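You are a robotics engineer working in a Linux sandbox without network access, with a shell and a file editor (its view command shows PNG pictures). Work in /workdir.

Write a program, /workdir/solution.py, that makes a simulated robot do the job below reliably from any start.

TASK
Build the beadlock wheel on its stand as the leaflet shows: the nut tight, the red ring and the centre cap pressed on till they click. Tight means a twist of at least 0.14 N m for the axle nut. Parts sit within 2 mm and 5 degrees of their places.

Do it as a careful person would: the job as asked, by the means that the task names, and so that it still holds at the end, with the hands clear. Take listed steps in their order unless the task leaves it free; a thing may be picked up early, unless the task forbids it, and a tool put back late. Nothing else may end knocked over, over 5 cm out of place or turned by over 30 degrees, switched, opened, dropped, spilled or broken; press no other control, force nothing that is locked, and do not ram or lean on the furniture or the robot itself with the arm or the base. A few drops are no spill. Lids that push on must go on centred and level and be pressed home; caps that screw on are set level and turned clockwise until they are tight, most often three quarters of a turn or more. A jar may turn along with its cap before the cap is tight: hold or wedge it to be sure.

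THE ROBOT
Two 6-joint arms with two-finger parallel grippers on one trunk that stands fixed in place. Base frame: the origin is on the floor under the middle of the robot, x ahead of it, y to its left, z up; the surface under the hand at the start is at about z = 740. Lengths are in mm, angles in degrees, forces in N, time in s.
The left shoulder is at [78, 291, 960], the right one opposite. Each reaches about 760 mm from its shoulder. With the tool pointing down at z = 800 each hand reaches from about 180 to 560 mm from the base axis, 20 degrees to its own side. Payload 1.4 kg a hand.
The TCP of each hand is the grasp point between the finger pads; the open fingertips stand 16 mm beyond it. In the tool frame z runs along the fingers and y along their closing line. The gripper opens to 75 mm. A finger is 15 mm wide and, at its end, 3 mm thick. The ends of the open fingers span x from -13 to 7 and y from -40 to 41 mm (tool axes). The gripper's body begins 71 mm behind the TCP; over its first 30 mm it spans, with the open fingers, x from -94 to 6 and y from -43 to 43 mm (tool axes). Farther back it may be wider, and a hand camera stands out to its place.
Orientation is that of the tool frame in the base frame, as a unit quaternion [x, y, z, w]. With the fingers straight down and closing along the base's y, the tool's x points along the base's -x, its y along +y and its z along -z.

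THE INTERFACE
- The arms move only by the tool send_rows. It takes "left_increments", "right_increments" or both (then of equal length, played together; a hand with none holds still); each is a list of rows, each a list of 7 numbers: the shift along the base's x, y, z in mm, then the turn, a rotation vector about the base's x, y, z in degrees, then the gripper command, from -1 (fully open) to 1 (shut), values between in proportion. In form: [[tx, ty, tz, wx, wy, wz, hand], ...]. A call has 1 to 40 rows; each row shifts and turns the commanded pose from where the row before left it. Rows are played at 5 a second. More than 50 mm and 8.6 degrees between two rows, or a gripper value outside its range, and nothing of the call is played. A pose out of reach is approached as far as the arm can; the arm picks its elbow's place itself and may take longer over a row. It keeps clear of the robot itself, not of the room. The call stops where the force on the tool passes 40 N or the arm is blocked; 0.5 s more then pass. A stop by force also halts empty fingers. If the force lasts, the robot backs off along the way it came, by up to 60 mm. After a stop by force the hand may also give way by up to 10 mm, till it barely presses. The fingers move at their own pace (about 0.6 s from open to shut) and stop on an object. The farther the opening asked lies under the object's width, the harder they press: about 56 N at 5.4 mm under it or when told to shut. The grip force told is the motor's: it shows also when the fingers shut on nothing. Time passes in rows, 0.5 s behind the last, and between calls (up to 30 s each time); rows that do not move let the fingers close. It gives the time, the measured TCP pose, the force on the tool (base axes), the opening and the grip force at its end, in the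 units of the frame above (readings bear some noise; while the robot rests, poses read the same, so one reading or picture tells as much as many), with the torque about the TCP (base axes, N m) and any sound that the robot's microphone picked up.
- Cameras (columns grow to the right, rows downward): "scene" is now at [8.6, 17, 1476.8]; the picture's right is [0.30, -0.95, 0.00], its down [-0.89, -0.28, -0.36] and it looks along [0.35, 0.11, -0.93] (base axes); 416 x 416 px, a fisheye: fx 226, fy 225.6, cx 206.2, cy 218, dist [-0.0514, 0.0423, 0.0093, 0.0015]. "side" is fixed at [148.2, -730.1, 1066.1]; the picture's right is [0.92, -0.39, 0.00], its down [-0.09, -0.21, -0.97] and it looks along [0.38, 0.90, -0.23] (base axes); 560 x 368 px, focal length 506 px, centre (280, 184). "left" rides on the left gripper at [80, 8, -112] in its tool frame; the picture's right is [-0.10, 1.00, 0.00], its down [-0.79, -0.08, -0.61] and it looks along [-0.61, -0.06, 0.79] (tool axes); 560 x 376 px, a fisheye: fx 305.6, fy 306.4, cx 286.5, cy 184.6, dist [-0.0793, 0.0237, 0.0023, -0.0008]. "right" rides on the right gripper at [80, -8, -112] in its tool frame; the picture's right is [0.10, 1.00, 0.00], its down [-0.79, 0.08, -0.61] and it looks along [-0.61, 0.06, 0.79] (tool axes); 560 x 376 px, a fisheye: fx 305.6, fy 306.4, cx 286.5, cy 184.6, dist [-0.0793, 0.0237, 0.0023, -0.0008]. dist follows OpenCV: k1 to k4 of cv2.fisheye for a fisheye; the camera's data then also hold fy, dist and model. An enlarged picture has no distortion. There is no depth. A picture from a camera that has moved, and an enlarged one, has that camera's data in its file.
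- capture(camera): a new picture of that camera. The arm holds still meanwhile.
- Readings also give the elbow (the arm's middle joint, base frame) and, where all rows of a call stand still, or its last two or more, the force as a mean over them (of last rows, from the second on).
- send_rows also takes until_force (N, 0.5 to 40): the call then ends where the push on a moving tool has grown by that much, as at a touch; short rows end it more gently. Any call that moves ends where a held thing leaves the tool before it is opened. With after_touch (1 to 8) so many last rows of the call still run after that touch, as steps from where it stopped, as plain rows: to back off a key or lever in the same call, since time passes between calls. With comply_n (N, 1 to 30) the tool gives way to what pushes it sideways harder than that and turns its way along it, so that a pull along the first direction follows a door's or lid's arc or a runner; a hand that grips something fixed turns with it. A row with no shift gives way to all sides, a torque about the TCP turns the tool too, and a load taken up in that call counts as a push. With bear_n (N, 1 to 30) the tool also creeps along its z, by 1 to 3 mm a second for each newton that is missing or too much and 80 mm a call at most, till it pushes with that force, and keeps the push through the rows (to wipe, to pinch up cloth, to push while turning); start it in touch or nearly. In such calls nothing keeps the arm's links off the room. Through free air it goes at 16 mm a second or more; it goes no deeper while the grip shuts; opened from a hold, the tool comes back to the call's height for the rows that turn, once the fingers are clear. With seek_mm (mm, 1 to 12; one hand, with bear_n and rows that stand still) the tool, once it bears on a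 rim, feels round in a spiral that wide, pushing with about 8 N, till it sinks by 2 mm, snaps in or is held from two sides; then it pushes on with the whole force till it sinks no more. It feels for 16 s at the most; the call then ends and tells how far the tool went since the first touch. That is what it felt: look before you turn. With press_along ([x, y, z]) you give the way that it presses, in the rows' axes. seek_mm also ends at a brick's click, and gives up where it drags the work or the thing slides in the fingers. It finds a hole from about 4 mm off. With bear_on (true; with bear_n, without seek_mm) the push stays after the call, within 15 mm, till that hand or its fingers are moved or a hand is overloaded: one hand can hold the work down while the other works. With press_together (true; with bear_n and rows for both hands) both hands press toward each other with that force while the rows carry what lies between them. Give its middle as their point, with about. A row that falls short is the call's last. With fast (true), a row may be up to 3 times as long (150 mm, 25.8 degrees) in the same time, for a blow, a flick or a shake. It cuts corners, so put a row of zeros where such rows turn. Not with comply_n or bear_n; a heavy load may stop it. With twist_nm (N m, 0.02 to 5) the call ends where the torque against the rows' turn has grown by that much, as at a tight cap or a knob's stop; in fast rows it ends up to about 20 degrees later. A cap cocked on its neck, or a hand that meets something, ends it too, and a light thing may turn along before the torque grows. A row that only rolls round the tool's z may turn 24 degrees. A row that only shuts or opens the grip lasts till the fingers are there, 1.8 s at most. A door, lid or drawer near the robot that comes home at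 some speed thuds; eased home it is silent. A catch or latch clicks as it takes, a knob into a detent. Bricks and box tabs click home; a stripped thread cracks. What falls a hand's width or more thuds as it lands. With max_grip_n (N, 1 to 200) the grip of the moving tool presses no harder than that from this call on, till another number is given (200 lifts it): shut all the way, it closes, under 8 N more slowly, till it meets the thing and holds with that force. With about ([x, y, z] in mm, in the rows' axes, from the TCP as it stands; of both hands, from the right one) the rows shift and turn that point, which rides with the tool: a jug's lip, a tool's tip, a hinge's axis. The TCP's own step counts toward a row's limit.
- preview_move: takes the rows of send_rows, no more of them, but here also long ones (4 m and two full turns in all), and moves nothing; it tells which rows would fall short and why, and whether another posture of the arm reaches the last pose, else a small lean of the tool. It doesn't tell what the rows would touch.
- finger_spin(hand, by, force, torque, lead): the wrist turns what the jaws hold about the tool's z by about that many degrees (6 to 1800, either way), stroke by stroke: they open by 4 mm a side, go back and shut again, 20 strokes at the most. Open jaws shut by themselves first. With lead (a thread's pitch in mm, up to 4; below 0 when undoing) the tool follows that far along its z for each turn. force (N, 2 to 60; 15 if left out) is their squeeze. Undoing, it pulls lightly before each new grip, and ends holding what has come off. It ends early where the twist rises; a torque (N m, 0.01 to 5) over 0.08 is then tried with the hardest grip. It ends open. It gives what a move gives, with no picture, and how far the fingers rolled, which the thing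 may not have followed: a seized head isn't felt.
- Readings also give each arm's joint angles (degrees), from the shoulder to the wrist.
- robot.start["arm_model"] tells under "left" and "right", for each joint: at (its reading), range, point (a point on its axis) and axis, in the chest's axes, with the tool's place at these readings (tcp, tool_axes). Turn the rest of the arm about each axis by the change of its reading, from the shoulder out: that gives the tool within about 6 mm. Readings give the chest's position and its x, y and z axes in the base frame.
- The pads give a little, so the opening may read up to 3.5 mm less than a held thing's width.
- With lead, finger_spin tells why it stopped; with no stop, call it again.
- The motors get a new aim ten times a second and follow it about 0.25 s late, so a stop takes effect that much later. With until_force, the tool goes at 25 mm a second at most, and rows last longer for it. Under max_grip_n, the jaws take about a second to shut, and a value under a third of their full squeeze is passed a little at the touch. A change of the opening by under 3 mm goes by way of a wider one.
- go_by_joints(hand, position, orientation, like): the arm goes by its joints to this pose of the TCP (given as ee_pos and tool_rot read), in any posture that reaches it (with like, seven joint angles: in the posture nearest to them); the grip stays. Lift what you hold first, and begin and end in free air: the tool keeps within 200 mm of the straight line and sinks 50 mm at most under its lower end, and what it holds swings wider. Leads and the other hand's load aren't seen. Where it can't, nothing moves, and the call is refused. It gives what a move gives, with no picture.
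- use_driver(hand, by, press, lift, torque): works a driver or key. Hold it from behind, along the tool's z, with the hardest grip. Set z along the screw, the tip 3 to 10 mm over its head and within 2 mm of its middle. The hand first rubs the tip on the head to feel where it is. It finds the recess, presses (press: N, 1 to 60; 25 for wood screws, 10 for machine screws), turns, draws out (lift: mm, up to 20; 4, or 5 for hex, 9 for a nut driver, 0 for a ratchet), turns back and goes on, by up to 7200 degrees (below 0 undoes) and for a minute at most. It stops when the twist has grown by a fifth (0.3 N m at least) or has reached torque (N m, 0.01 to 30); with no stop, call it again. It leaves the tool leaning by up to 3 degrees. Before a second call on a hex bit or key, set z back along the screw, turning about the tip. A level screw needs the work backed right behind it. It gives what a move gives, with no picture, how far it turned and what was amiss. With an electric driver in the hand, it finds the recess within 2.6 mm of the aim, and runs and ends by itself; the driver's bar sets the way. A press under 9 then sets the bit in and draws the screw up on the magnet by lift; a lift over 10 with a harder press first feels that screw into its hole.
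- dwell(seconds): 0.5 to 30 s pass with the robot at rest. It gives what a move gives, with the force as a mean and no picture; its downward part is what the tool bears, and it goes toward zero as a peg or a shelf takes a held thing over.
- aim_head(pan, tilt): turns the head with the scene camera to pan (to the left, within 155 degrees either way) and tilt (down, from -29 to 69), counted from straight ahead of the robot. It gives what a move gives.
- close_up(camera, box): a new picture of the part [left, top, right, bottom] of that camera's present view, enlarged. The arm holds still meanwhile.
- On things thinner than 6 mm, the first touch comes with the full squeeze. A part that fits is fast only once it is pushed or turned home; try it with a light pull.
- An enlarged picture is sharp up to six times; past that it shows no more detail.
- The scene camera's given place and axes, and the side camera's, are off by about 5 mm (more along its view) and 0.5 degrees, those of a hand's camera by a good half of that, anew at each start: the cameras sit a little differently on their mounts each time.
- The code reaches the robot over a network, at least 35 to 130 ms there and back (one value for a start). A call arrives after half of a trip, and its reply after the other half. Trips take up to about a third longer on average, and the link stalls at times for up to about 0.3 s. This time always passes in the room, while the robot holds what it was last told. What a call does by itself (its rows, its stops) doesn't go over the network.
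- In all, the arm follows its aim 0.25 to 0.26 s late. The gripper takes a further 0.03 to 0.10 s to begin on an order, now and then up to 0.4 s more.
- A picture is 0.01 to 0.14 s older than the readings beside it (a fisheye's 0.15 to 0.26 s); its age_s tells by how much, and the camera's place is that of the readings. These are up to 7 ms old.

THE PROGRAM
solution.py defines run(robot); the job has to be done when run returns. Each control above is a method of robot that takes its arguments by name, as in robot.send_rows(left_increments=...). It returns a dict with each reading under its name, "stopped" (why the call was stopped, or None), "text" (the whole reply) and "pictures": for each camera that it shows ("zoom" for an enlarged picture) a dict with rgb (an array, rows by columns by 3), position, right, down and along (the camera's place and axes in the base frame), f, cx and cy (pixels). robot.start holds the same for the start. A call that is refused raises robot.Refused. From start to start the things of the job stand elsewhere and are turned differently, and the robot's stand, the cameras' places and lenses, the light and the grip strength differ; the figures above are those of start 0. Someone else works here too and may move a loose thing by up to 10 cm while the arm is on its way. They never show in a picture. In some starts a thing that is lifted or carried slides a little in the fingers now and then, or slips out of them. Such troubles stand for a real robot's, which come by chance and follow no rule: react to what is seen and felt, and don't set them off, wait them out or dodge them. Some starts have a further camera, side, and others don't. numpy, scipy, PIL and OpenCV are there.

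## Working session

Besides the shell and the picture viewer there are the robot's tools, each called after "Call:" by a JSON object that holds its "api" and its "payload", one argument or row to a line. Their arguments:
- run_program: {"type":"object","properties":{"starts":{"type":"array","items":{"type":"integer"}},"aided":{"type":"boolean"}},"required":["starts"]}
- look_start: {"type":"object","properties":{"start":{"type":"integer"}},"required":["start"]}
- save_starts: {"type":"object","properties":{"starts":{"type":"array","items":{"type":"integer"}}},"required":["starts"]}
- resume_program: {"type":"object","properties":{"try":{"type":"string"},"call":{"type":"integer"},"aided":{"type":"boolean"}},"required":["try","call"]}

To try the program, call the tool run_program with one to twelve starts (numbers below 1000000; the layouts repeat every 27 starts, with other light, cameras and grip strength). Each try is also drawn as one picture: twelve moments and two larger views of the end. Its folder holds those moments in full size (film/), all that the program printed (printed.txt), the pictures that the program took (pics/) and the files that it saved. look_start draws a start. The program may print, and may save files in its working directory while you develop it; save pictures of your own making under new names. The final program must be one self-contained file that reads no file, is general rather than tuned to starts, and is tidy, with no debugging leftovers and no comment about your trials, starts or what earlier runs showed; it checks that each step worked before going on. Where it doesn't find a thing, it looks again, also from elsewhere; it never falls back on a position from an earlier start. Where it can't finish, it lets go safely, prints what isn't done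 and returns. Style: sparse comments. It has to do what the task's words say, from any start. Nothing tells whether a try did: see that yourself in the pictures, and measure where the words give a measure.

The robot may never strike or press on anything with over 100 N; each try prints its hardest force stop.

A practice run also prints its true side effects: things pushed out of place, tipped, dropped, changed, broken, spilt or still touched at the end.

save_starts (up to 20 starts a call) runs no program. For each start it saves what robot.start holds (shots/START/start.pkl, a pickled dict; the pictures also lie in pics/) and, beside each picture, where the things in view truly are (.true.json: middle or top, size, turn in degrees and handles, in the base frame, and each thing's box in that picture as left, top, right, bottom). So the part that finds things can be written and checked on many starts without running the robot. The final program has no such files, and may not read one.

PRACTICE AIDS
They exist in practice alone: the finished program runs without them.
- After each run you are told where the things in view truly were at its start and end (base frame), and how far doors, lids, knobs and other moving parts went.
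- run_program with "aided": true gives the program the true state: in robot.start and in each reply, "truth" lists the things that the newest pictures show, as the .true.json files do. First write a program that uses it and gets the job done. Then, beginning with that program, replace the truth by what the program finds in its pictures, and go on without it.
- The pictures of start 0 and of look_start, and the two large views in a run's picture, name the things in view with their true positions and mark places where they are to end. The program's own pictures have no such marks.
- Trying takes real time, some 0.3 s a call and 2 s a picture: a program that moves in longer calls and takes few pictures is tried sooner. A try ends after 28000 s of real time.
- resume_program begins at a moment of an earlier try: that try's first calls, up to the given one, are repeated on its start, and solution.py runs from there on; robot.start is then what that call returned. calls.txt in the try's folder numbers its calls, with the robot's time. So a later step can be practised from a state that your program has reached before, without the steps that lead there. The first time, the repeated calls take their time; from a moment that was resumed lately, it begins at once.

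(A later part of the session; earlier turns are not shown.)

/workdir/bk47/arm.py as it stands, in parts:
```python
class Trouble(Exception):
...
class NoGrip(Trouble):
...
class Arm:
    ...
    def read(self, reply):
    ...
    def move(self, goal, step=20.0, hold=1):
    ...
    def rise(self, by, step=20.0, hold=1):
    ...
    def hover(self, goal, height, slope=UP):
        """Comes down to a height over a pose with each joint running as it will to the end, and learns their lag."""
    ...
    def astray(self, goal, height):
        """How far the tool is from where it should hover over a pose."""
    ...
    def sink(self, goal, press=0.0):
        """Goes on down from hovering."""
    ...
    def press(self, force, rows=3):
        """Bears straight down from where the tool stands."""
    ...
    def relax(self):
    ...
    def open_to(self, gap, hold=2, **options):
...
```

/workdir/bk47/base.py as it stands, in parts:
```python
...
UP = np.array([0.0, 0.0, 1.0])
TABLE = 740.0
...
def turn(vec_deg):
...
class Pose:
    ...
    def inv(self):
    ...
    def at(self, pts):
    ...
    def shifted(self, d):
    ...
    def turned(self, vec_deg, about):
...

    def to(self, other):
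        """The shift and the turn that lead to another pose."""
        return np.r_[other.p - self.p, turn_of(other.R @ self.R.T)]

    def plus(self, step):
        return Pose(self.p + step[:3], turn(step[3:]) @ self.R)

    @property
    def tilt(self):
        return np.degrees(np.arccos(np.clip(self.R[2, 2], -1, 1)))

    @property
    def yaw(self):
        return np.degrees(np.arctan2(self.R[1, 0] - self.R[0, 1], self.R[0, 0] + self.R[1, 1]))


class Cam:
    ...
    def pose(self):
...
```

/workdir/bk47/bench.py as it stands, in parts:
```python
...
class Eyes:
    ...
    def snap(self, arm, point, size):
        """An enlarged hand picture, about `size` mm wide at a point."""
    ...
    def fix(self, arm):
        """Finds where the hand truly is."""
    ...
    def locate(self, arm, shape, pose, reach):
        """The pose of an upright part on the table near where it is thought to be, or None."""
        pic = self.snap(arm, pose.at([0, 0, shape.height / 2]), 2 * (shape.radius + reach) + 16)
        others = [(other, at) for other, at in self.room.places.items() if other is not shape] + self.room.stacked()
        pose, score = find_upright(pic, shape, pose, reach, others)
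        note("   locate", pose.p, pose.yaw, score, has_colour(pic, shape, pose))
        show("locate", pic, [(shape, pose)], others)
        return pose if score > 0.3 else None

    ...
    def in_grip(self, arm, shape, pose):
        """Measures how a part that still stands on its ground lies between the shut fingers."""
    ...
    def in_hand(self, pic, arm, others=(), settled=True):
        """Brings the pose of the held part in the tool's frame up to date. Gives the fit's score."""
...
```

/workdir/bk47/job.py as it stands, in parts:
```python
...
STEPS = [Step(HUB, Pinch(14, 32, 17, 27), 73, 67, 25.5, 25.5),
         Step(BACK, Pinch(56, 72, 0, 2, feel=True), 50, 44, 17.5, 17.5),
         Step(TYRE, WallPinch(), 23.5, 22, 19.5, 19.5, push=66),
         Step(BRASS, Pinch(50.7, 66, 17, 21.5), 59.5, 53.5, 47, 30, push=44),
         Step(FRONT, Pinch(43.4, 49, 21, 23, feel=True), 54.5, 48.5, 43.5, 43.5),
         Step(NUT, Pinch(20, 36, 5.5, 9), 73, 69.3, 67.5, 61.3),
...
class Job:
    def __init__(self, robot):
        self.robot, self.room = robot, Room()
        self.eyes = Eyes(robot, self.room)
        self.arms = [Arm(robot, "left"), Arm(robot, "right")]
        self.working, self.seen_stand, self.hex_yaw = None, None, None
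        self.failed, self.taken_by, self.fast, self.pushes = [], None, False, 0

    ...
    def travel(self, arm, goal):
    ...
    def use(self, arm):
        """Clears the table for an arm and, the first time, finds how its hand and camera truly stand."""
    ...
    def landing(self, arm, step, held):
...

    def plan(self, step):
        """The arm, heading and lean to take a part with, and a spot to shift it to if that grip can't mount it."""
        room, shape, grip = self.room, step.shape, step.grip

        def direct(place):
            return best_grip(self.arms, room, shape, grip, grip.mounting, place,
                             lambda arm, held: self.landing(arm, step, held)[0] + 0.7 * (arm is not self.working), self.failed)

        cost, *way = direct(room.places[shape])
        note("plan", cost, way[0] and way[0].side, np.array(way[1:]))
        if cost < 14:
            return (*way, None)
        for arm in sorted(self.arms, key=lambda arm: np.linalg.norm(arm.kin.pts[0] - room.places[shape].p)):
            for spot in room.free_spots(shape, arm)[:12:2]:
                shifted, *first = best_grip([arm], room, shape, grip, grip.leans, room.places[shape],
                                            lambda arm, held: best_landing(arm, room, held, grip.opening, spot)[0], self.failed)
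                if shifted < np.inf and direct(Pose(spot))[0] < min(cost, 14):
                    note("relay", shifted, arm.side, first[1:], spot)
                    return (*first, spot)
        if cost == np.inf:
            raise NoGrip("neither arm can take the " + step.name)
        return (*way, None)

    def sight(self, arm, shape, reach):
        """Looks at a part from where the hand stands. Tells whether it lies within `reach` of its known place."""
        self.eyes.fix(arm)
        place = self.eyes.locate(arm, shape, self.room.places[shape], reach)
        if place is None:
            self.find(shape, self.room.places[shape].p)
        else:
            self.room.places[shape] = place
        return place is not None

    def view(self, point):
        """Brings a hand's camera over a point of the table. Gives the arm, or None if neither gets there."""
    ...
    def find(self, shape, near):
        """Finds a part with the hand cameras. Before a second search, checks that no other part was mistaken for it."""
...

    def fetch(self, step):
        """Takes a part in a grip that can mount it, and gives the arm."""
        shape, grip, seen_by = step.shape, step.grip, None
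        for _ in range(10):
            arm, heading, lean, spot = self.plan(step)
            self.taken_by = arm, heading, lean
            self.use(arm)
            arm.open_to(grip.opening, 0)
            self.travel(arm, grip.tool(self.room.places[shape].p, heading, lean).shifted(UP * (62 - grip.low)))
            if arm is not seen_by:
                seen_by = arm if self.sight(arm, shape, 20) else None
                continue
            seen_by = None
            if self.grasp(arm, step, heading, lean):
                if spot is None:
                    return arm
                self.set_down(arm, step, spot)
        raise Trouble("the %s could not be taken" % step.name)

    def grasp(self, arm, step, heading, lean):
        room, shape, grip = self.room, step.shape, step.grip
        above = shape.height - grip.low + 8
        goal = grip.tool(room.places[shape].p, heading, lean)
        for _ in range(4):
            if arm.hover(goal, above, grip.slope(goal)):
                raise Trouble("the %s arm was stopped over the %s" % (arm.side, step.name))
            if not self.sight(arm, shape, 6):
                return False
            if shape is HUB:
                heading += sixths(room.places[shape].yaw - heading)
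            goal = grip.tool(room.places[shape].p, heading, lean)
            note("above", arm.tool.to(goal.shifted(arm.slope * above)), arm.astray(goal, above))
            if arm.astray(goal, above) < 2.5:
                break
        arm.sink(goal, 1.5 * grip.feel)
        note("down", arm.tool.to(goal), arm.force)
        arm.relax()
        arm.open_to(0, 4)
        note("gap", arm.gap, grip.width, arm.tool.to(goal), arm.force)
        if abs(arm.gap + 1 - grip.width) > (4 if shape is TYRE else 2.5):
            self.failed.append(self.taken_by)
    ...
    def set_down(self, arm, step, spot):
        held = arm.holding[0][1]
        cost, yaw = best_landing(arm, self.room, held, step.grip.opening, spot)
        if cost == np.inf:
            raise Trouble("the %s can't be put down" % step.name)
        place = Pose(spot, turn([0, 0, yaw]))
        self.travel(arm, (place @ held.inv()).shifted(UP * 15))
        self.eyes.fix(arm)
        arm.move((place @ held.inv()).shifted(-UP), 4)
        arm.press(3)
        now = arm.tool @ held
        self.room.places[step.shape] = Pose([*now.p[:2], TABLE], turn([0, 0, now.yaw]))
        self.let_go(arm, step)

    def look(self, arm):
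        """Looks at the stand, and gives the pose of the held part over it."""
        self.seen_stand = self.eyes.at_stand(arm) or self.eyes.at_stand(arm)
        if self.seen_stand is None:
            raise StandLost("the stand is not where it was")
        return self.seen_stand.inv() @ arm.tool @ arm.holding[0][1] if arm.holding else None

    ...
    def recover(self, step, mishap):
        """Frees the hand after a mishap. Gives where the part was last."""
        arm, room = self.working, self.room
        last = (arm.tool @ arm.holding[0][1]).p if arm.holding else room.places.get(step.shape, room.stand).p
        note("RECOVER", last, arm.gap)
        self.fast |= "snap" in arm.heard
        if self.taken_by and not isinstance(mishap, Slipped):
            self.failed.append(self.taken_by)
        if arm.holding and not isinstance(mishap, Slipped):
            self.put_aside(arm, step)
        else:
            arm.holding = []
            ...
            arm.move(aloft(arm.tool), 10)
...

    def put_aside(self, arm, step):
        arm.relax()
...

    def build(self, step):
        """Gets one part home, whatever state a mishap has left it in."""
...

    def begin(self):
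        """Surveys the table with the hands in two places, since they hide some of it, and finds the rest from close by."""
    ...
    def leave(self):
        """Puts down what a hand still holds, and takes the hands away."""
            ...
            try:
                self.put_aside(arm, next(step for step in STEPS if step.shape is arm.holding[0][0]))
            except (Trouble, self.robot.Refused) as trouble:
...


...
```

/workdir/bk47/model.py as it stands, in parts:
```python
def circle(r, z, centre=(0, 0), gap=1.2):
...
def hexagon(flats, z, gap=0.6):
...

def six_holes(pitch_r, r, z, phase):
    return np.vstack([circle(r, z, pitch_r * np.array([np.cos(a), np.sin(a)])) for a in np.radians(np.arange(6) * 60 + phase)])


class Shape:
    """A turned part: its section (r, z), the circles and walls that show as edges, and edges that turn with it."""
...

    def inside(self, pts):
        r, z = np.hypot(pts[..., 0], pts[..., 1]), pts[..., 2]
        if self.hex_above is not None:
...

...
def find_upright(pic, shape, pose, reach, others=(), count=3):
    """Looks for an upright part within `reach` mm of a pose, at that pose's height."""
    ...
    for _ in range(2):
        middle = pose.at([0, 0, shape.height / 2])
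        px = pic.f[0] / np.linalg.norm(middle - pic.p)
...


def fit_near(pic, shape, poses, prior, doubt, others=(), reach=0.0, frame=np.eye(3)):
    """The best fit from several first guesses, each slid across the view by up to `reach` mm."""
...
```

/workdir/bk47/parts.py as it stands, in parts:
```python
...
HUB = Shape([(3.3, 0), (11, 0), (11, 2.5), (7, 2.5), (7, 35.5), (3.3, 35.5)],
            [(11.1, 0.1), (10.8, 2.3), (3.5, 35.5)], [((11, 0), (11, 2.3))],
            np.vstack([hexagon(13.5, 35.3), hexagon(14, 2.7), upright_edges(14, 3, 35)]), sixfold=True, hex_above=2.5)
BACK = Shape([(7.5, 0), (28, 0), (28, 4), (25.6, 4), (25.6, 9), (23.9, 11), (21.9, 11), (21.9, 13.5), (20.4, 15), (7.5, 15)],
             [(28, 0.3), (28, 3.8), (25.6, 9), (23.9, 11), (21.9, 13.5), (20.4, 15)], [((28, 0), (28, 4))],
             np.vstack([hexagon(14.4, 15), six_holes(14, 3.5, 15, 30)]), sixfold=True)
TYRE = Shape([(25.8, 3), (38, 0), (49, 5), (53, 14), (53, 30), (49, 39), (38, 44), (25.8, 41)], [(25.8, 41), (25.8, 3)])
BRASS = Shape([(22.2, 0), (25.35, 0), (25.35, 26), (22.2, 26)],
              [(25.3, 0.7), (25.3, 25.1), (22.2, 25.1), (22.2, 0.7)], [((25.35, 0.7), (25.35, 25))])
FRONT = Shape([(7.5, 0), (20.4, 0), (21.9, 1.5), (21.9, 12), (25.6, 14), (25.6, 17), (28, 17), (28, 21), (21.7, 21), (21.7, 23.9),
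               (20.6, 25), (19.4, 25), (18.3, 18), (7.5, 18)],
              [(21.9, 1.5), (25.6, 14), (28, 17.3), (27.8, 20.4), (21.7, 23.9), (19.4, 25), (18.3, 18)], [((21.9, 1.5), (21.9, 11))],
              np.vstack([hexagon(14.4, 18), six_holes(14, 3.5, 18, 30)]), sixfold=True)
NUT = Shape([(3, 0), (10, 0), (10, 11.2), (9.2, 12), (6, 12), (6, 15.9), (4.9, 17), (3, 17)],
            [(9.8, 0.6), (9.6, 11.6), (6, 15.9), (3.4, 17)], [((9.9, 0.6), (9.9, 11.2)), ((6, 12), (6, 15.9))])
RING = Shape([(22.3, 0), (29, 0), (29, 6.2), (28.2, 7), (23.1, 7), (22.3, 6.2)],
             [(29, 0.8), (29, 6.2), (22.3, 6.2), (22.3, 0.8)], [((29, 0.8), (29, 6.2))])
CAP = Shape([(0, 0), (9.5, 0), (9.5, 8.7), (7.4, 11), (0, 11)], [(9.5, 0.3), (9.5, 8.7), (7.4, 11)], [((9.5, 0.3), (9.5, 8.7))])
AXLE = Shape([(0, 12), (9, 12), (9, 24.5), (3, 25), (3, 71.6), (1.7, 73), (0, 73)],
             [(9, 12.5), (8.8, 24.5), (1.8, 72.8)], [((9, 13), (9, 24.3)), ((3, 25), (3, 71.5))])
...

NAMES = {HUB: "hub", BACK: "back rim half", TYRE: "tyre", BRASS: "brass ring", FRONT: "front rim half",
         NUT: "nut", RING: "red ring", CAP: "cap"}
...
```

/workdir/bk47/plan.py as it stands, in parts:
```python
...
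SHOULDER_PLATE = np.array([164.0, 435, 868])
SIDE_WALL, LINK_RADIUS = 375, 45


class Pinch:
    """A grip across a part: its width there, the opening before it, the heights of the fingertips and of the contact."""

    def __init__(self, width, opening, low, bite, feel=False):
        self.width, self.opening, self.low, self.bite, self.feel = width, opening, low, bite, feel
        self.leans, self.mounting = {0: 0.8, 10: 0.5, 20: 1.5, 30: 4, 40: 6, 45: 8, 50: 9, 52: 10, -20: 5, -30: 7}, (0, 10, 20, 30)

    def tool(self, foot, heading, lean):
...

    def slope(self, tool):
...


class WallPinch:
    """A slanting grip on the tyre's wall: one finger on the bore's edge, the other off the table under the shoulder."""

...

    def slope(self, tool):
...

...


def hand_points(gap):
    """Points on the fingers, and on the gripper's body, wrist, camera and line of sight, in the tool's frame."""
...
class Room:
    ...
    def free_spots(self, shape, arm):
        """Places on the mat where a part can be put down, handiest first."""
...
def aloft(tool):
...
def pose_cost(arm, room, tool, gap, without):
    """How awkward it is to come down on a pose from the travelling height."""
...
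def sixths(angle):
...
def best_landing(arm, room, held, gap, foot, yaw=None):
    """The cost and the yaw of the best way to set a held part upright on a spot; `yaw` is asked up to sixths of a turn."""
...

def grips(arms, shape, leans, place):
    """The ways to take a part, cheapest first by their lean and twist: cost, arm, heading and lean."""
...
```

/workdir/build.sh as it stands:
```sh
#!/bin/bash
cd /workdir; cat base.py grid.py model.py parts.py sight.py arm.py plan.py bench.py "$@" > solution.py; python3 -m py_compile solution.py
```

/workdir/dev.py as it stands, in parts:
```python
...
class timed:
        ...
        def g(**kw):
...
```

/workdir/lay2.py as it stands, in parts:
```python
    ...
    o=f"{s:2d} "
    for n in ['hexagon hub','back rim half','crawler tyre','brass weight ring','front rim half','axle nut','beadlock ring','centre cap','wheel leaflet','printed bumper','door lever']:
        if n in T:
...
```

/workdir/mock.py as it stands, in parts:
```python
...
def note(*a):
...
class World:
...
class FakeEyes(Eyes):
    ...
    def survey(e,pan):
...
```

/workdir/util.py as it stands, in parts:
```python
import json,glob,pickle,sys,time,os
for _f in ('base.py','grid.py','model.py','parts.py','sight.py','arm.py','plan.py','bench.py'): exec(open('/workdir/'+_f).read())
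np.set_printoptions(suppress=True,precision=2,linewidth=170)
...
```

View /workdir/v/a.png

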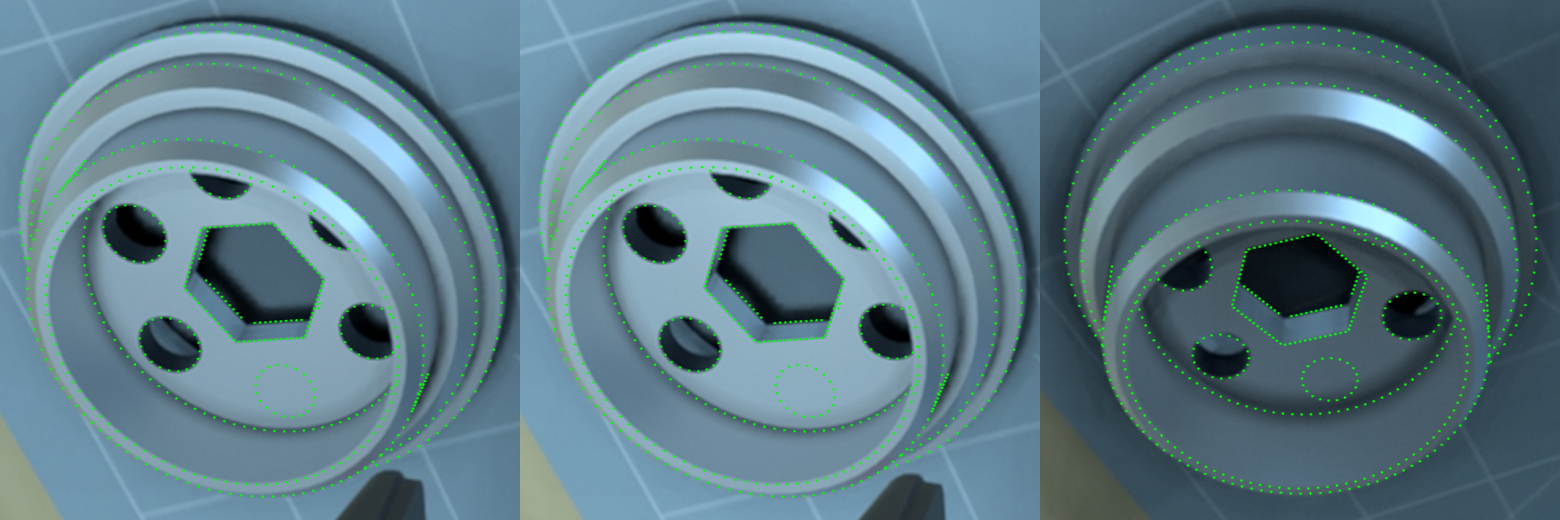

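```bash
cd /workdir && python3 - <<'E'
import re
def sub(f,a,b,n=1):
    s=open(f).read(); assert s.count(a)>=1,(f,a); 
    if n==1: assert s.count(a)==1,(f,a,s.count(a))
    open(f,'w').write(s.replace(a,b))
sub('parts.py',open('parts.py').read().split('FRONT = Shape(')[1].split('NUT = ')[0],
'''[(7.5, 13), (18.9, 13), (18.9, 0), (20.4, 0), (21.9, 1.5), (21.9, 12), (23.9, 12), (25.6, 14), (25.6, 17), (28, 17),
               (28, 21), (21.7, 21), (21.7, 23.9), (20.6, 25), (19.4, 25), (18.3, 18), (7.5, 18)],
              [(18.9, 13), (18.9, 0), (21.9, 1.5), (23.9, 12), (25.6, 14), (28, 17.3), (27.8, 20.4), (21.7, 23.9), (19.4, 25), (18.3, 18)],
              [((21.9, 1.5), (21.9, 11))], np.vstack([web(13), web(18)]), sixfold=True)
''')
sub('parts.py','np.vstack([hexagon(14.4, 15), six_holes(14, 3.5, 15, 30)]), sixfold=True)','web(15), sixfold=True)')
sub('model.py','''def six_holes(pitch_r, r, z, phase):
    return np.vstack([circle(r, z, pitch_r * np.array([np.cos(a), np.sin(a)])) for a in np.radians(np.arange(6) * 60 + phase)])
''','''def web(z):
    """The hexagon of a rim half and the six holes round it."""
    holes = [circle(3.5, z, (14 * np.cos(a), 14 * np.sin(a))) for a in np.radians(np.arange(30, 360, 60))]
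    return np.vstack([hexagon(14.4, z), *holes])
''')
sub('model.py','''    def inside(self, pts):
''','''    def lowest(self, pose):
        return pose.p[2] + (self.section @ [-np.sin(np.radians(pose.tilt)), pose.R[2, 2]]).min()

    def inside(self, pts):
''')
sub('base.py','''    @property
    def yaw(self):''','''    @property
    def toward(self):
        """The heading that the z axis leans toward."""
        return np.degrees(np.arctan2(self.R[1, 2], self.R[0, 2]))

    @property
    def yaw(self):''')
E
grep -n "six_holes" *.py | head; cat mock.py | head -120
```

```text
solution.py:269:def six_holes(pitch_r, r, z, phase):
solution.py:533:             np.vstack([hexagon(14.4, 15), six_holes(14, 3.5, 15, 30)]), sixfold=True)
solution.py:540:              np.vstack([hexagon(14.4, 18), six_holes(14, 3.5, 18, 30)]), sixfold=True)
t13.py:23:scan('fholes',V['FRONT'],FRONT,six_holes,fr,A(13.6,15,.2),A(3.2,4,.2),A(17,20.1,.5),[29,30,31])
t_v.py:6:              np.vstack([hexagon(14.4, 18), six_holes(14, 3.5, 18, 30),hexagon(14.4, 13), six_holes(14, 3.5, 13, 30)]), sixfold=True)
"""Offline stand-in: ideal arms, ideal eyes, crude parts. Checks logic, reach and clearance. usage: mock.py mode layouts..."""
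from util import *
from devdata import LAY
import traceback
exec(open('job.py').read())
V=os.environ.get('V')
def note(*a):
    if V or a[0] in('MISHAP',): print('     ',*[round(float(x),2) if isinstance(x,(float,np.floating)) else x for x in a])
import util;util.note=note
class timed:
    def __new__(c,r): return r
    report=staticmethod(lambda:'')
Arm.LAG=Arm.LAG*0;Arm.STIFFNESS=Arm.STIFFNESS*300
ST={s.shape:s for s in STEPS}
class World:
    class Refused(Exception): pass
    def __init__(w,s,mode,rng):
        w.start=pickle.load(open(f'shots/{s}/start.pkl','rb'));w.parts={};w.rng=rng;w.mode=mode
        off=rng.normal(0,6,3)*[1,1,0]
        for k,(x,y,a) in LAY[s].items():
            P=Pose(np.array([x,y,TABLE])+off,turn([0,0,a+90*(k=='STAND')]))
            if k=='STAND': w.stand=P
            else: w.parts[globals()[k]]=P
        w.on=[];w.held={};w.kin={};w.q={};w.cmd={};w.gap={};w.rows=0;w.calls=0;w.pics=0;w.heard=None;w.snapped=set();w.nut=67.5;w.worst={};w.moved=set()
        for sd in('left','right'):
            w.kin[sd]=Kinematics(w.start['arm_model'][sd],np.array(w.start['chest position']));w.q[sd]=np.array(w.start[sd+'_joint angles'])[[0,1,3,4,5,6]];w.gap[sd]=75.
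            w.cmd[sd]=Pose(w.start[sd+'_ee_pos'],Rot.from_quat(w.start[sd+'_tool_rot']).as_matrix())
    def tool(w,sd): return w.kin[sd].forward(w.q[sd])[0]
    def reply(w,stopped=None):
        r=dict(stopped=stopped,time=w.rows/5+w.calls*.6,text='')
        for sd in w.q:
            T=w.tool(sd);tw=0.06+max(0,61.4-w.nut)*.6*(w.held.get(sd,(0,))[0] is NUT)
            r.update({sd+'_ee_pos':T.p.tolist(),sd+'_tool_rot':Rot.from_matrix(T.R).as_quat().tolist(),sd+'_finger_gap':w.gap[sd],sd+'_contact_force':[0,0,0],sd+'_torque':[0,0,tw],sd+'_joint angles':np.insert(w.q[sd],2,0).tolist()})
        if w.heard: r['heard']=w.heard;w.heard=None
        return r
    def go_by_joints(w,hand,**k): w.cmd[hand]=w.tool(hand);return w.reply()
    def drop(w,sd,scatter=0):
        sh,_=w.held.pop(sd);P=w.parts[sh];L=w.stand.local(P.p)
        if np.hypot(*L[:2])<3 and L[2]<ST[sh].mouth+(30 if scatter else 0):
            z=w.nut if sh is NUT else ST[sh].seat
            if 'stuck' in w.mode and sh not in w.moved and sh is not NUT and sh is not HUB: z=ST[sh].seat+4 if ST[sh].push is not None else ST[sh].mouth;w.moved.add(sh);w.snapped.discard(sh)
            w.parts[sh]=Pose(w.stand.at([0,0,z]),turn([0,0,P.yaw]))
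            if sh not in w.on: w.on.append(sh)
        else:
            if not scatter and L[2]>3: print('   LET FALL',NAMES[sh],L)
            w.parts[sh]=Pose([*P.p[:2],TABLE],turn([0,0,P.yaw]))
            if scatter: w.shove(sh,scatter)
            if sh in w.on: w.on.remove(sh)
    def shove(w,sh,d):
        P=w.parts[sh]
        for i in range(500):
            a=w.rng.uniform(0,360);p=P.p+turn([0,0,a])@[d*w.rng.uniform(.7,1)+i*.3,0,0];L=w.stand.local(p)
            if -200<L[0]<135 and np.abs(L[:2]).max()>62+sh.radius+10 and all(np.linalg.norm((p-o.p)[:2])>k.radius+sh.radius+20 for k,o in w.parts.items() if k is not sh): break
        w.parts[sh]=Pose(p,turn([0,0,a]));note('MISHAP' if 'tell' in w.mode else 'shove',NAMES[sh],P.p,p,w.stand.local(p))
    def send_rows(w,fast=False,max_grip_n=None,**k):
        (key,rows),=k.items();sd=key.split('_')[0];w.calls+=1;assert 0<len(rows)<=40
        for r in rows:
            w.rows+=1;r=np.array(r);m=3 if fast else 1
            if np.linalg.norm(r[:3])>50*m or np.linalg.norm(r[3:6])>8.6*m or abs(r[6])>1: raise w.Refused('row %s'%r)
            w.cmd[sd]=w.cmd[sd].plus(r[:6]);q=w.kin[sd].inverse(w.cmd[sd],w.q[sd])
            if q is None: print('   SHORT',sd,w.cmd[sd].p,w.q[sd])
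            else: w.q[sd]=q
            T=w.tool(sd);want=(1-r[6])*37.6
            if sd in w.held:
                sh,rel=w.held[sd];P=T@rel
                if sh is NUT and sh in w.on: w.nut+=((P.yaw-w.parts[sh].yaw+180)%360-180)/360;P=Pose(w.stand.at([0,0,w.nut]),P.R)
                w.parts[sh]=P;L=w.stand.local(P.p)
                if sh in(RING,CAP) and np.hypot(*L[:2])<2 and L[2]<ST[sh].seat+3 and sh not in w.snapped and 'stuck' not in w.mode: w.snapped.add(sh);w.heard='snap'
                if want>w.gap[sd]+1: w.drop(sd)
                elif 'slip' in w.mode and L[2]>30 and sh not in w.on and w.rng.random()<.004: w.drop(sd,25);w.gap[sd]=0;return w.reply('the held thing left the tool')
            if sd not in w.held:
                for sh,P in w.parts.items():
                    L=P.local(T.p);wd=ST[sh].grip.width-1;pad=P.local(T.at([0,0,13]))
                    if want<wd<w.gap[sd] and (sh not in w.on or sh is w.on[-1]) and (np.hypot(*pad[:2])<16 and pad[2]<sh.height+6 if sh is not TYRE else 25<np.hypot(*L[:2])<60 and L[2]<45): w.held[sd]=(sh,T.inv()@P);want=wd;break
                    if sh in w.on and np.hypot(*pad[:2])<16 and pad[2]<sh.height+8 and ST[sh].push is not None and abs(w.gap[sd]-ST[sh].push)<1:
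                        w.parts[sh]=Pose(w.stand.at([0,0,ST[sh].seat]),P.R)
                        if sh in(RING,CAP) and sh not in w.snapped: w.snapped.add(sh);w.heard='snap'
                    if 'move' in w.mode and sh not in w.moved and sh not in w.on and np.linalg.norm(L[:2])<60 and L[2]>100 and sh is w.target: w.moved.add(sh);w.shove(sh,100)
                w.gap[sd]=want
            f,b=(T.at(p) for p in hand_points(w.gap[sd]));b=b[:-3];hp=np.vstack([f,b]);ds={'plate':off_plate(hp).min(),'table':b[:,2].min()-TABLE,'stand':np.max(np.abs(w.stand.local(hp))-[55,62,12],axis=1).min()}
            J=w.kin[sd].forward(w.q[sd])[1];ds['wall']=min(388-45-w.stand.local(J[2:])[:,1].max(),388-w.stand.local(hp)[:,1].max())-12
            for sh,P in [*w.parts.items(),(AXLE,w.stand)]:
                pts=b if (sh is w.target or sh in w.on or sh is AXLE) else hp
                if sd in w.held and sh is not w.held[sd][0] and sh not in w.on and sh is not AXLE: k,H=w.held[sd][0],w.parts[w.held[sd][0]];pts=np.vstack([pts,H.at(circle(k.radius,0,gap=15)[:,:3])])
                ds[NAMES.get(sh,'axle')]=np.maximum(np.hypot(*(pts-P.p).T[:2])-sh.radius,pts[:,2]-P.p[2]-sh.height).min()
            o='left' if sd=='right' else 'right';ds['other']=np.linalg.norm(T.p-w.tool(o).p)-170
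            for k,d in ds.items():
                if d<4: key=(NAMES.get(w.target),k);w.worst[key]=round(min(w.worst.get(key,99),d))
        return w.reply()
class FakeEyes(Eyes):
    def head_views(e,pan): return []
    def survey(e,pan):
        w=e.robot;e.room.layout=e.room.stand=e.mat=w.stand
        e.room.places={k:Pose(P.p+w.rng.normal(0,3,3)*[1,1,0],P.R) for k,P in w.parts.items() if not('miss' in w.mode and w.rng.random()<.3)};return True
    def snap(e,*a): e.robot.pics+=1
    def fit_fingers(e,arm): return True
    def anchor(e,arm): e.anchored.append(arm);return True
    def fix(e,arm): e.robot.pics+=1
    def locate(e,arm,shape,pose,reach): P=e.robot.parts[shape];e.robot.pics+=1;return P if np.linalg.norm(P.p-pose.p)<reach+3 else None
    def look_round(e,arm,shape,point): P=e.robot.parts[shape];e.robot.pics+=1;return P if np.linalg.norm(P.p-point)<105 and shape not in e.robot.on else None
    def in_grip(e,arm,shape,pose): arm.taken=arm.tool.inv()@e.robot.parts[shape];arm.holding=[(shape,arm.taken)]
    def in_hand(e,*a,**k): return 1
    def at_stand(e,arm): e.robot.pics+=1;return e.robot.stand
Eyes=FakeEyes
def on_stack(job,arm,step,yaw=0):
    w=job.robot;job.look(arm)
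    if step.shape not in w.on: return None
    if step.shape is HUB: job.hex_yaw=w.parts[HUB].yaw
    return w.stand.inv()@w.parts[step.shape]
Job.on_stack=on_stack;Job.nut_height=lambda job,*a:job.robot.nut
_b=Job.build
def build(job,step): job.robot.target=step.shape;return _b(job,step)
Job.build=build
if __name__=='__main__':
    for s in map(int,sys.argv[2:]):
        w=World(s%27,sys.argv[1],np.random.default_rng(s));w.target=None;t=time.time()
        try: run(w)
        except Exception: traceback.print_exc()
        print(s,len(w.on),'nut %.2f'%w.nut,len(w.snapped),'rows',w.rows,'calls',w.calls,'pics',w.pics,w.worst,'%.0fs'%(time.time()-t),flush=True)
```

```bash
cd /workdir && cat > ed.py <<'E'
def sub(f,a,b,n=1):
    s=open(f).read(); assert s.count(a)>=1,(f,a)
    if n==1: assert s.count(a)==1,(f,a,s.count(a))
    open(f,'w').write(s.replace(a,b))
def between(f,a,b,new):
    s=open(f).read();i=s.index(a);j=s.index(b,i) if b else len(s)
    open(f,'w').write(s[:i]+new+s[j:])
E
python3 - <<'E'
from ed import *
between('model.py','    def lowest(self','    def inside(','''    def middle(self, pose):
        return pose.at([0, 0, self.height / 2])

    def levels(self, pose):
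        """The heights of the part's lowest and highest points."""
        across, along = (self.section * [np.sin(np.radians(pose.tilt)), pose.R[2, 2]]).T
        return pose.p[2] + (along - across).min(), pose.p[2] + (along + across).max()

''')
sub('plan.py','SIDE_WALL, LINK_RADIUS = 375, 45\n','''SIDE_WALL, LINK_RADIUS = 375, 45
TOPPLED = 30
WAISTS = {HUB: (14, 18), BACK: (56, 2), BRASS: (50.7, 13), FRONT: (56, 19), NUT: (20, 6), RING: (58, 3.5), CAP: (19, 4.5)}  # width, z


class Grip:
    def on(self, place, heading, lean):
        """The tool's pose on a part, which may stand askew."""
        return self.tool(place.p, heading, lean).turned(turn([0, 0, place.toward]) @ [0, place.tilt, 0], place.p)
''')
sub('plan.py','class Pinch:','class Pinch(Grip):')
sub('plan.py','class WallPinch:','''class WaistPinch(Pinch):
    """A grip for turning a part that lies on its side or its head."""

    def __init__(self, shape, place):
        width, self.waist = WAISTS[shape]
        over_ground = place.at([0, 0, self.waist])[2] - shape.levels(place)[0]
        super().__init__(width, min(width + 18, 74), -min(over_ground - 1, max(self.waist, 3.5), 5), 0)
        self.leans = dict.fromkeys((-40, -35, -30, -15, 0, 15, 30, 40, 45, 50), 0)

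    def on(self, place, heading, lean):
        return self.tool(place.at([0, 0, self.waist]), heading, lean)


class WallPinch(Grip):''')
between('plan.py','def grips(',None,'''def best_rest(arm, room, shape, held, gap, spots):
    """The cost and the tool's pose for putting a held part on one of some spots, as nearly upright as the hand allows."""
    best = (np.inf, None)
    for tilt, (i, spot) in itertools.product(sorted(range(-110, 111, 5), key=abs), enumerate(spots)):
        cost = 0.3 * abs(tilt) + tilt ** 2 / 300 + 0.1 * i
        part = Pose([0, 0, 0], turn(tilt * held.R[1]))
        tool = part @ held.inv()
        fingers, body = (tool.at(pts)[:, 2].min() for pts in hand_points(gap))
        ground = Pose([*shape.middle(part)[:2], min(shape.levels(part)[0], fingers + 1)])
        if cost < best[0] and body > ground.p[2]:
            more, yaw = best_landing(arm, room, tool.inv() @ ground, gap, spot)
            if cost + more < best[0]:
                best = cost + more, Pose(spot, turn([0, 0, yaw])) @ ground.inv() @ tool
    return best


def aligned(shape, place, heading):
    """The nearest heading at which the fingers meet a part squarely."""
    if TOPPLED < place.tilt < 170:
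        return heading + (place.toward - heading + 90) % 180 - 90
    return heading + sixths(place.yaw - heading) * (shape is HUB)


def grips(arms, shape, leans, place):
    """The ways to take a part, cheapest first by their lean and twist: cost, arm, heading and lean."""
    ways = []
    for arm, (lean, cost) in itertools.product(arms, leans.items()):
        bearing = arm.bearing(place.p)
        twists = np.arange(-120, 121, 15) if cost < 6 else np.arange(-60, 61, 5)
        for heading in np.unique(aligned(shape, place, bearing + twists).round(2)):
            ways.append((cost + abs(heading - bearing) / 60, arm, heading, lean))
    return sorted(ways, key=lambda way: way[0])


def best_grip(arms, room, shape, grip, leans, place, onward, failed=()):
    """The best way to take a part; onward(arm, held) is the cost of what follows."""
    best, later = (np.inf, None, None, None), {}
    without = (shape, AXLE) if shape.levels(place)[0] > TABLE + 15 else (shape,)
    for cost, arm, heading, lean in grips(arms, shape, {lean: grip.leans[lean] for lean in leans}, place):
        if cost >= best[0]:
            break
        cost += 3 * sum(way[0] is arm and abs(way[1] - heading) < 25 and abs(way[2] - lean) < 8 for way in failed)
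        tool = grip.on(place, heading, lean)
        held = tool.inv() @ place
        alike = arm, *held.R[:, 2].round(2), round(sixths(place.yaw - heading)) * (shape.sixfold and place.tilt < TOPPLED)
        if cost + later.get(alike, 0) < best[0]:
            cost += pose_cost(arm, room, tool, grip.opening, without)
            if cost < best[0] and shape is TYRE:
                if pose_cost(arm, room, tool.shifted(70 * grip.slope(tool)), grip.opening, without) == np.inf:
                    continue
            if cost < best[0] and alike not in later:
                later[alike] = onward(arm, held)
            best = min(best, (cost + later.get(alike, 0), arm, heading, lean), key=lambda b: b[0])
    return best
''')
E
cat > t_right.py <<'E'
from mock import *
rng=np.random.default_rng(1)
def lying(shape,p,tilt,az):
    P=Pose([0,0,0],turn([0,0,az])@turn([0,tilt,0]));m=shape.middle(P)
    return P.shifted(np.r_[p[:2]-m[:2],TABLE-shape.levels(P)[0]])
if __name__=='__main__':
  for s in map(int,sys.argv[1:]):
    w=World(s,'plain',rng);job=Job(w);job.eyes.survey(0);room=job.room
    for shape,tilt in((FRONT,180),(FRONT,68),(CAP,180),(CAP,90),(HUB,96),(BRASS,90),(NUT,90),(RING,180)):
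        keep=room.places[shape];place=room.places[shape]=lying(shape,keep.p,tilt,rng.uniform(0,360));g=WaistPinch(shape,place);t=time.time()
        rest=lambda arm,held:best_rest(arm,room,shape,held,g.opening,room.free_spots(shape,arm)[:9:4])
        c,arm,h,l=best_grip(job.arms,room,shape,g,g.leans,place,lambda a,h:rest(a,h)[0])
        if arm:
            held=g.on(place,h,l).inv()@place;T=rest(arm,held)[1]
            print(s,NAMES[shape],tilt,'cost %.1f'%c,arm.side,round(h-arm.bearing(place.p)),l,'-> tilt %.0f'%(T@held).tilt,'%.0fs'%(time.time()-t))
        else: print(s,NAMES[shape],tilt,'NONE',place.p,round(place.toward),'%.0fs'%(time.time()-t))
        room.places[shape]=keep
E
python3 t_right.py 1 3 4 > o0.txt & python3 t_right.py 5 10 17 > o1.txt; wait; cat o0.txt o1.txt
```

```text
1 front rim half 180 cost 58.1 left -30 50 -> tilt 85 5s
1 front rim half 68 cost 5.3 right 24 -15 -> tilt 5 2s
1 cap 180 cost 66.0 left -45 50 -> tilt 90 5s
1 cap 90 cost 40.8 left -111 15 -> tilt 55 2s
1 hub 96 cost 12.0 left 81 -30 -> tilt 15 6s
1 brass ring 90 cost 39.0 left 101 -15 -> tilt 55 4s
1 nut 90 cost 27.2 right -105 -15 -> tilt 30 3s
1 red ring 180 cost 58.1 left 30 50 -> tilt 85 3s
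3 front rim half 180 cost 60.9 left 75 50 -> tilt 85 4s
3 front rim half 68 cost 4.6 left -88 -35 -> tilt 0 9s
3 cap 180 cost 65.3 right -45 50 -> tilt 90 5s
3 cap 90 cost 15.6 left -41 40 -> tilt 20 4s
3 hub 96 cost 11.3 left -49 45 -> tilt 15 5s
3 brass ring 90 cost 6.7 right 20 50 -> tilt 5 3s
3 nut 90 cost 10.0 right 68 50 -> tilt 5 7s
3 red ring 180 cost 60.2 right -75 50 -> tilt 85 2s
4 front rim half 180 cost 59.8 right -60 50 -> tilt 85 5s
4 front rim half 68 cost 3.8 left 10 45 -> tilt 0 8s
4 cap 180 cost 66.4 left -60 50 -> tilt 90 6s
4 cap 90 cost 15.8 right 3 50 -> tilt 5 7s
4 hub 96 cost 11.4 left 7 45 -> tilt 15 10s
4 brass ring 90 cost 24.9 left -25 0 -> tilt 40 3s
4 nut 90 cost 38.5 right 12 0 -> tilt 55 6s
4 red ring 180 cost 62.1 right 15 50 -> tilt 85 4s
5 front rim half 180 cost 60.3 right 0 50 -> tilt 85 6s
5 front rim half 68 cost 17.0 right 32 15 -> tilt 30 2s
5 cap 180 NONE [656.94  -3.74 751.  ] -11 1s
5 cap 90 NONE [662.41  -3.18 749.5 ] -174 0s
5 hub 96 cost 26.5 left 51 0 -> tilt 45 2s
5 brass ring 90 cost 6.1 right -1 50 -> tilt 5 9s
5 nut 90 cost 8.6 right 64 50 -> tilt 5 6s
5 red ring 180 cost 60.0 left -45 50 -> tilt 80 5s
10 front rim half 180 cost 57.5 left 0 50 -> tilt 85 4s
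10 front rim half 68 cost 4.7 right 57 40 -> tilt 0 4s
10 cap 180 cost 66.2 right 15 50 -> tilt 90 2s
10 cap 90 NONE [620.23  -1.35 749.5 ] 101 0s
10 hub 96 cost 11.5 left -63 45 -> tilt 10 6s
10 brass ring 90 cost 6.6 right -2 50 -> tilt 5 6s
10 nut 90 cost 59.2 left 112 -30 -> tilt 80 2s
10 red ring 180 cost 57.6 left 0 50 -> tilt 85 5s
17 front rim half 180 cost 62.0 left 75 45 -> tilt 90 3s
17 front rim half 68 cost 5.8 left -40 30 -> tilt 0 3s
17 cap 180 cost 67.8 left -60 -40 -> tilt 90 5s
17 cap 90 cost 26.5 left 70 15 -> tilt 35 4s
17 hub 96 cost 12.4 left -64 50 -> tilt 5 3s
17 brass ring 90 cost 11.0 left -93 -40 -> tilt 5 1s
17 nut 90 cost 40.1 left 49 0 -> tilt 50 2s
17 red ring 180 cost 61.8 left -75 -35 -> tilt 90 3s
```

```bash
cd /workdir && python3 - <<'E'
from ed import *
between('job.py','    def plan(self, step):','    def sight(self','''    def plan(self, step):
        """The grip, arm, heading and lean to take a part with, and spots to shift it to if that grip can't mount it."""
        room, shape, place = self.room, step.shape, self.room.places[step.shape]
        grip = step.grip if place.tilt < TOPPLED or shape is TYRE else WaistPinch(shape, place)

        def direct(place):
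            return best_grip(self.arms, room, shape, grip, grip.mounting, place,
                             lambda arm, held: self.landing(arm, step, held)[0] + 0.7 * (arm is not self.working), self.failed)

        def shifted(spots):
            return best_grip(spots, room, shape, grip, grip.leans, place,
                             lambda arm, held: best_rest(arm, room, shape, held, grip.opening, spots[arm])[0], self.failed)

        if grip is step.grip:
            spots = dict.fromkeys(self.arms)
            cost, *way = direct(place)
        else:
            spots = {arm: room.free_spots(shape, arm)[:9:4] for arm in self.arms}
            cost, *way = shifted(spots)
        note("plan", cost, way[0] and way[0].side, np.array(way[1:]), place.tilt)
        if cost > 14 and grip is step.grip:
            for arm in sorted(self.arms, key=lambda arm: np.linalg.norm(arm.kin.pts[0] - place.p)):
                for spot in room.free_spots(shape, arm)[:12:2]:
                    detour, *first = shifted({arm: [spot]})
                    if detour < np.inf and direct(Pose(spot))[0] < 14:
                        note("relay", detour, arm.side, first[1:], spot)
                        return (grip, *first, [spot])
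        if cost == np.inf:
            raise NoGrip("neither arm can take the " + step.name)
        return (grip, *way, spots[way[0]])

''')
between('job.py','    def fetch(self, step):','    def look(self, arm):','''    def fetch(self, step):
        """Takes a part in a grip that can mount it, and gives the arm."""
        shape, seen_by = step.shape, None
        for _ in range(14):
            grip, arm, heading, lean, spots = self.plan(step)
            self.grip, self.taken_by = grip, (arm, heading, lean)
            self.use(arm)
            arm.open_to(grip.opening, 0)
            self.travel(arm, grip.on(self.room.places[shape], heading, lean).shifted(UP * (62 - grip.low)))
            if arm is not seen_by:
                seen_by = arm if self.sight(arm, shape, 20) else None
                continue
            seen_by = None
            if self.grasp(arm, shape, heading, lean):
                if spots is None:
                    return arm
                self.set_down(arm, spots)
        raise Trouble("the %s could not be taken" % step.name)

    def grasp(self, arm, shape, heading, lean):
        room, grip = self.room, self.grip
        goal = grip.on(room.places[shape], heading, lean)
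        above = shape.levels(room.places[shape])[1] - goal.at(hand_points(grip.opening)[0])[:, 2].min() + 8
        for _ in range(4):
            if arm.hover(goal, above, grip.slope(goal)):
                raise Trouble("the %s arm was stopped over the %s" % (arm.side, NAMES[shape]))
            if not self.sight(arm, shape, 6):
                return False
            goal = grip.on(room.places[shape], aligned(shape, room.places[shape], heading), lean)
            note("above", arm.tool.to(goal.shifted(arm.slope * above)), arm.astray(goal, above))
            if arm.astray(goal, above) < 2.5:
                break
        arm.sink(goal, 1.5 * grip.feel)
        note("down", arm.tool.to(goal), arm.force)
        arm.relax()
        arm.open_to(0, 4)
        note("gap", arm.gap, grip.width, arm.tool.to(goal), arm.force)
        if abs(arm.gap + 1 - grip.width) > (4 if shape is TYRE else 2.5):
            self.failed.append(self.taken_by)
            arm.open_to(grip.opening, 4)
            return False
        self.eyes.in_grip(arm, shape, room.places.pop(shape))
        arm.span = arm.gap
        arm.rise(40, hold=2)
        pic = self.eyes.snap(arm, shape.middle(arm.tool @ arm.taken), 2 * min(shape.radius, 40) + 50)
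        self.eyes.in_hand(pic, arm, settled=False)
        return True

    def let_go(self, arm):
        arm.relax()
        shape, _ = arm.holding.pop()
        arm.open_to(min(arm.gap + 1 + min(12, self.grip.opening - arm.gap), 75), 4)
        arm.move(arm.tool.shifted(-25 * arm.tool.R[:, 2] if shape is TYRE else 12 * UP), 4, 0)
        arm.move(aloft(arm.tool).shifted(-UP * 15), 15, 2)

    def set_down(self, arm, spots):
        shape, held = arm.holding[0]
        goal = best_rest(arm, self.room, shape, held, self.grip.opening, spots)[1]
        if goal is None:
            raise Trouble("the %s can't be put down" % NAMES[shape])
        self.travel(arm, goal.shifted(UP * 30))
        self.eyes.fix(arm)
        arm.hover(goal, 10)
        arm.sink(goal)
        arm.press(3)
        now = arm.tool @ held
        note("set down", arm.tool.to(goal), now.tilt, shape.levels(now), arm.force)
        if now.tilt < 20:
            self.room.places[shape] = Pose([*now.p[:2], TABLE], turn([0, 0, now.yaw]))
        self.let_go(arm)
        if now.tilt >= 20:
            self.find(shape, now.p)

''')
sub('job.py','self.let_go(arm, step)','self.let_go(arm)',2)
sub('job.py','self.working, self.seen_stand, self.hex_yaw = None, None, None','self.working, self.grip, self.seen_stand, self.hex_yaw = None, None, None, None')
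between('job.py','    def put_aside(self','    def build(self','''    def put_aside(self, arm):
        arm.relax()
        arm.move(aloft(arm.tool), 8)
        self.set_down(arm, self.room.free_spots(arm.holding[0][0], arm)[:20])

''')
sub('job.py','self.put_aside(arm, step)','self.put_aside(arm)')
sub('job.py','self.put_aside(arm, next(step for step in STEPS if step.shape is arm.holding[0][0]))','self.put_aside(arm)')
E
grep -n "let_go(" job.py
```

```text
205:    def let_go(self, arm):
226:        self.let_go(arm)
295:        self.let_go(arm)
460:        self.let_go(arm)
```

```bash
cd /workdir && python3 - <<'E'
from ed import *
between('job.py','    def let_go(self, arm):','        arm.move(aloft(arm.tool).shifted(-UP * 15), 15, 2)','''    def let_go(self, arm, grip):
        arm.relax()
        arm.holding = []
        arm.open_to(min(arm.gap + 1 + min(12, grip.opening - arm.gap), 75), 4)
        arm.move(arm.tool.shifted(-25 * arm.tool.R[:, 2] if isinstance(grip, WallPinch) else 12 * UP), 4, 0)
''')
sub('job.py','''        self.let_go(arm)
        if now''','''        self.let_go(arm, self.grip)
        if now''')
sub('job.py','self.let_go(arm)','self.let_go(arm, step.grip)',2)
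open('sight.py','a').write('''

ATTITUDES = [turn([0, 0, toward]) @ turn([0, tilt, 0]) @ turn([0, 0, 30]) for tilt in np.linspace(0, 180, 9)
             for toward in np.linspace(0, 360, 1 + int(17 * np.sin(np.radians(tilt))), endpoint=False)]
''')
sub('bench.py','''        pose, score = find_upright(pic, shape, pose, reach, others)
''','''        if pose.tilt < 0.1:
            pose, score = find_upright(pic, shape, pose, reach, others)
        else:
            pose, score = fit_near(pic, shape, [pose], pose, [5, 5, 1, 3, 3, 8], others, reach)
''')
import re
for f in('bench.py','model.py','job.py'):
    s=open(f).read();s=s.replace('pose.at([0, 0, shape.height / 2])','shape.middle(pose)');open(f,'w').write(s)
E
grep -n "def middle" -A2 model.py
cat > d_topple.py <<'E'

_rest=best_rest
MODE={'flip':False}
def best_rest(arm,room,shape,held,gap,spots):
    return _rest(arm,room,shape,held@Pose([0,0,shape.height],turn([180,0,0])) if MODE['flip'] else held,gap,spots)
def topple(job,shape):
    room=job.room;MODE['flip']=True
    for k in range(2):
        place=room.places[shape];g=job.grip=WaistPinch(shape,place)
        spots={a:room.free_spots(shape,a)[:9:4] for a in job.arms}
        c,arm,h,l=best_grip(job.arms if k==0 else [arm],room,shape,g,g.leans,place,lambda a,held:best_rest(a,room,shape,held,g.opening,spots[a])[0])
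        note('topple',NAMES[shape],c,arm and arm.side,h,l)
        if arm is None: MODE['flip']=False;return
        job.taken_by=arm,h,l;job.use(arm);arm.open_to(g.opening,0)
        job.travel(arm,g.on(place,h,l).shifted(UP*(62-g.low)))
        if k==0: job.sight(arm,shape,20)
    try:
        if job.grasp(arm,shape,h,l): job.set_down(arm,spots[arm])
    finally: MODE['flip']=False
E
cat > d_t1.py <<'E'

TN={HUB:'hexagon hub',BACK:'back rim half',BRASS:'brass weight ring',FRONT:'front rim half',NUT:'axle nut',RING:'beadlock ring',CAP:'centre cap'}
def run(robot):
    job=Job(timed(robot));job.begin();real=job.find
    def find(shape,near):
        p=near*[1,1,0]+TABLE*UP
        for off in([0,0,0],[30,60,0],[-50,-50,0]):
            arm=job.view(p+off)
            if arm is None: continue
            job.eyes.snap(arm,p+off,190+2*shape.radius)
            T=timed.last.get('truth');note('TRUTH',NAMES[shape],[t for t in T if t.get('name')==TN[shape]] if isinstance(T,list) else T)
            try:
                t=[t for t in T if t['name']==TN[shape]][0];m=np.array(t.get('middle',t.get('centre')));p=m*[1,1,0]+TABLE*UP
            except Exception as e: note('no truth',e);m=p
            job.eyes.snap(arm,m,2*shape.radius+60)
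        job.room.places[shape]=Pose(p)
    for shape in(HUB,NUT,CAP,FRONT,BRASS,RING,BACK):
        note('=====',NAMES[shape]);job.find=lambda s,n:real(s,n) if s in job.room.places else find(s,n)
        try: topple(job,shape)
        except Trouble as e:
            note('MISHAP',repr(e));job.recover([s for s in STEPS if s.shape is shape][0],e)
    job.leave()
E
./build.sh dev.py job.py d_topple.py d_t1.py
```

```text
43:    def middle(self, pose):
44-        return pose.at([0, 0, self.height / 2])
45-
```

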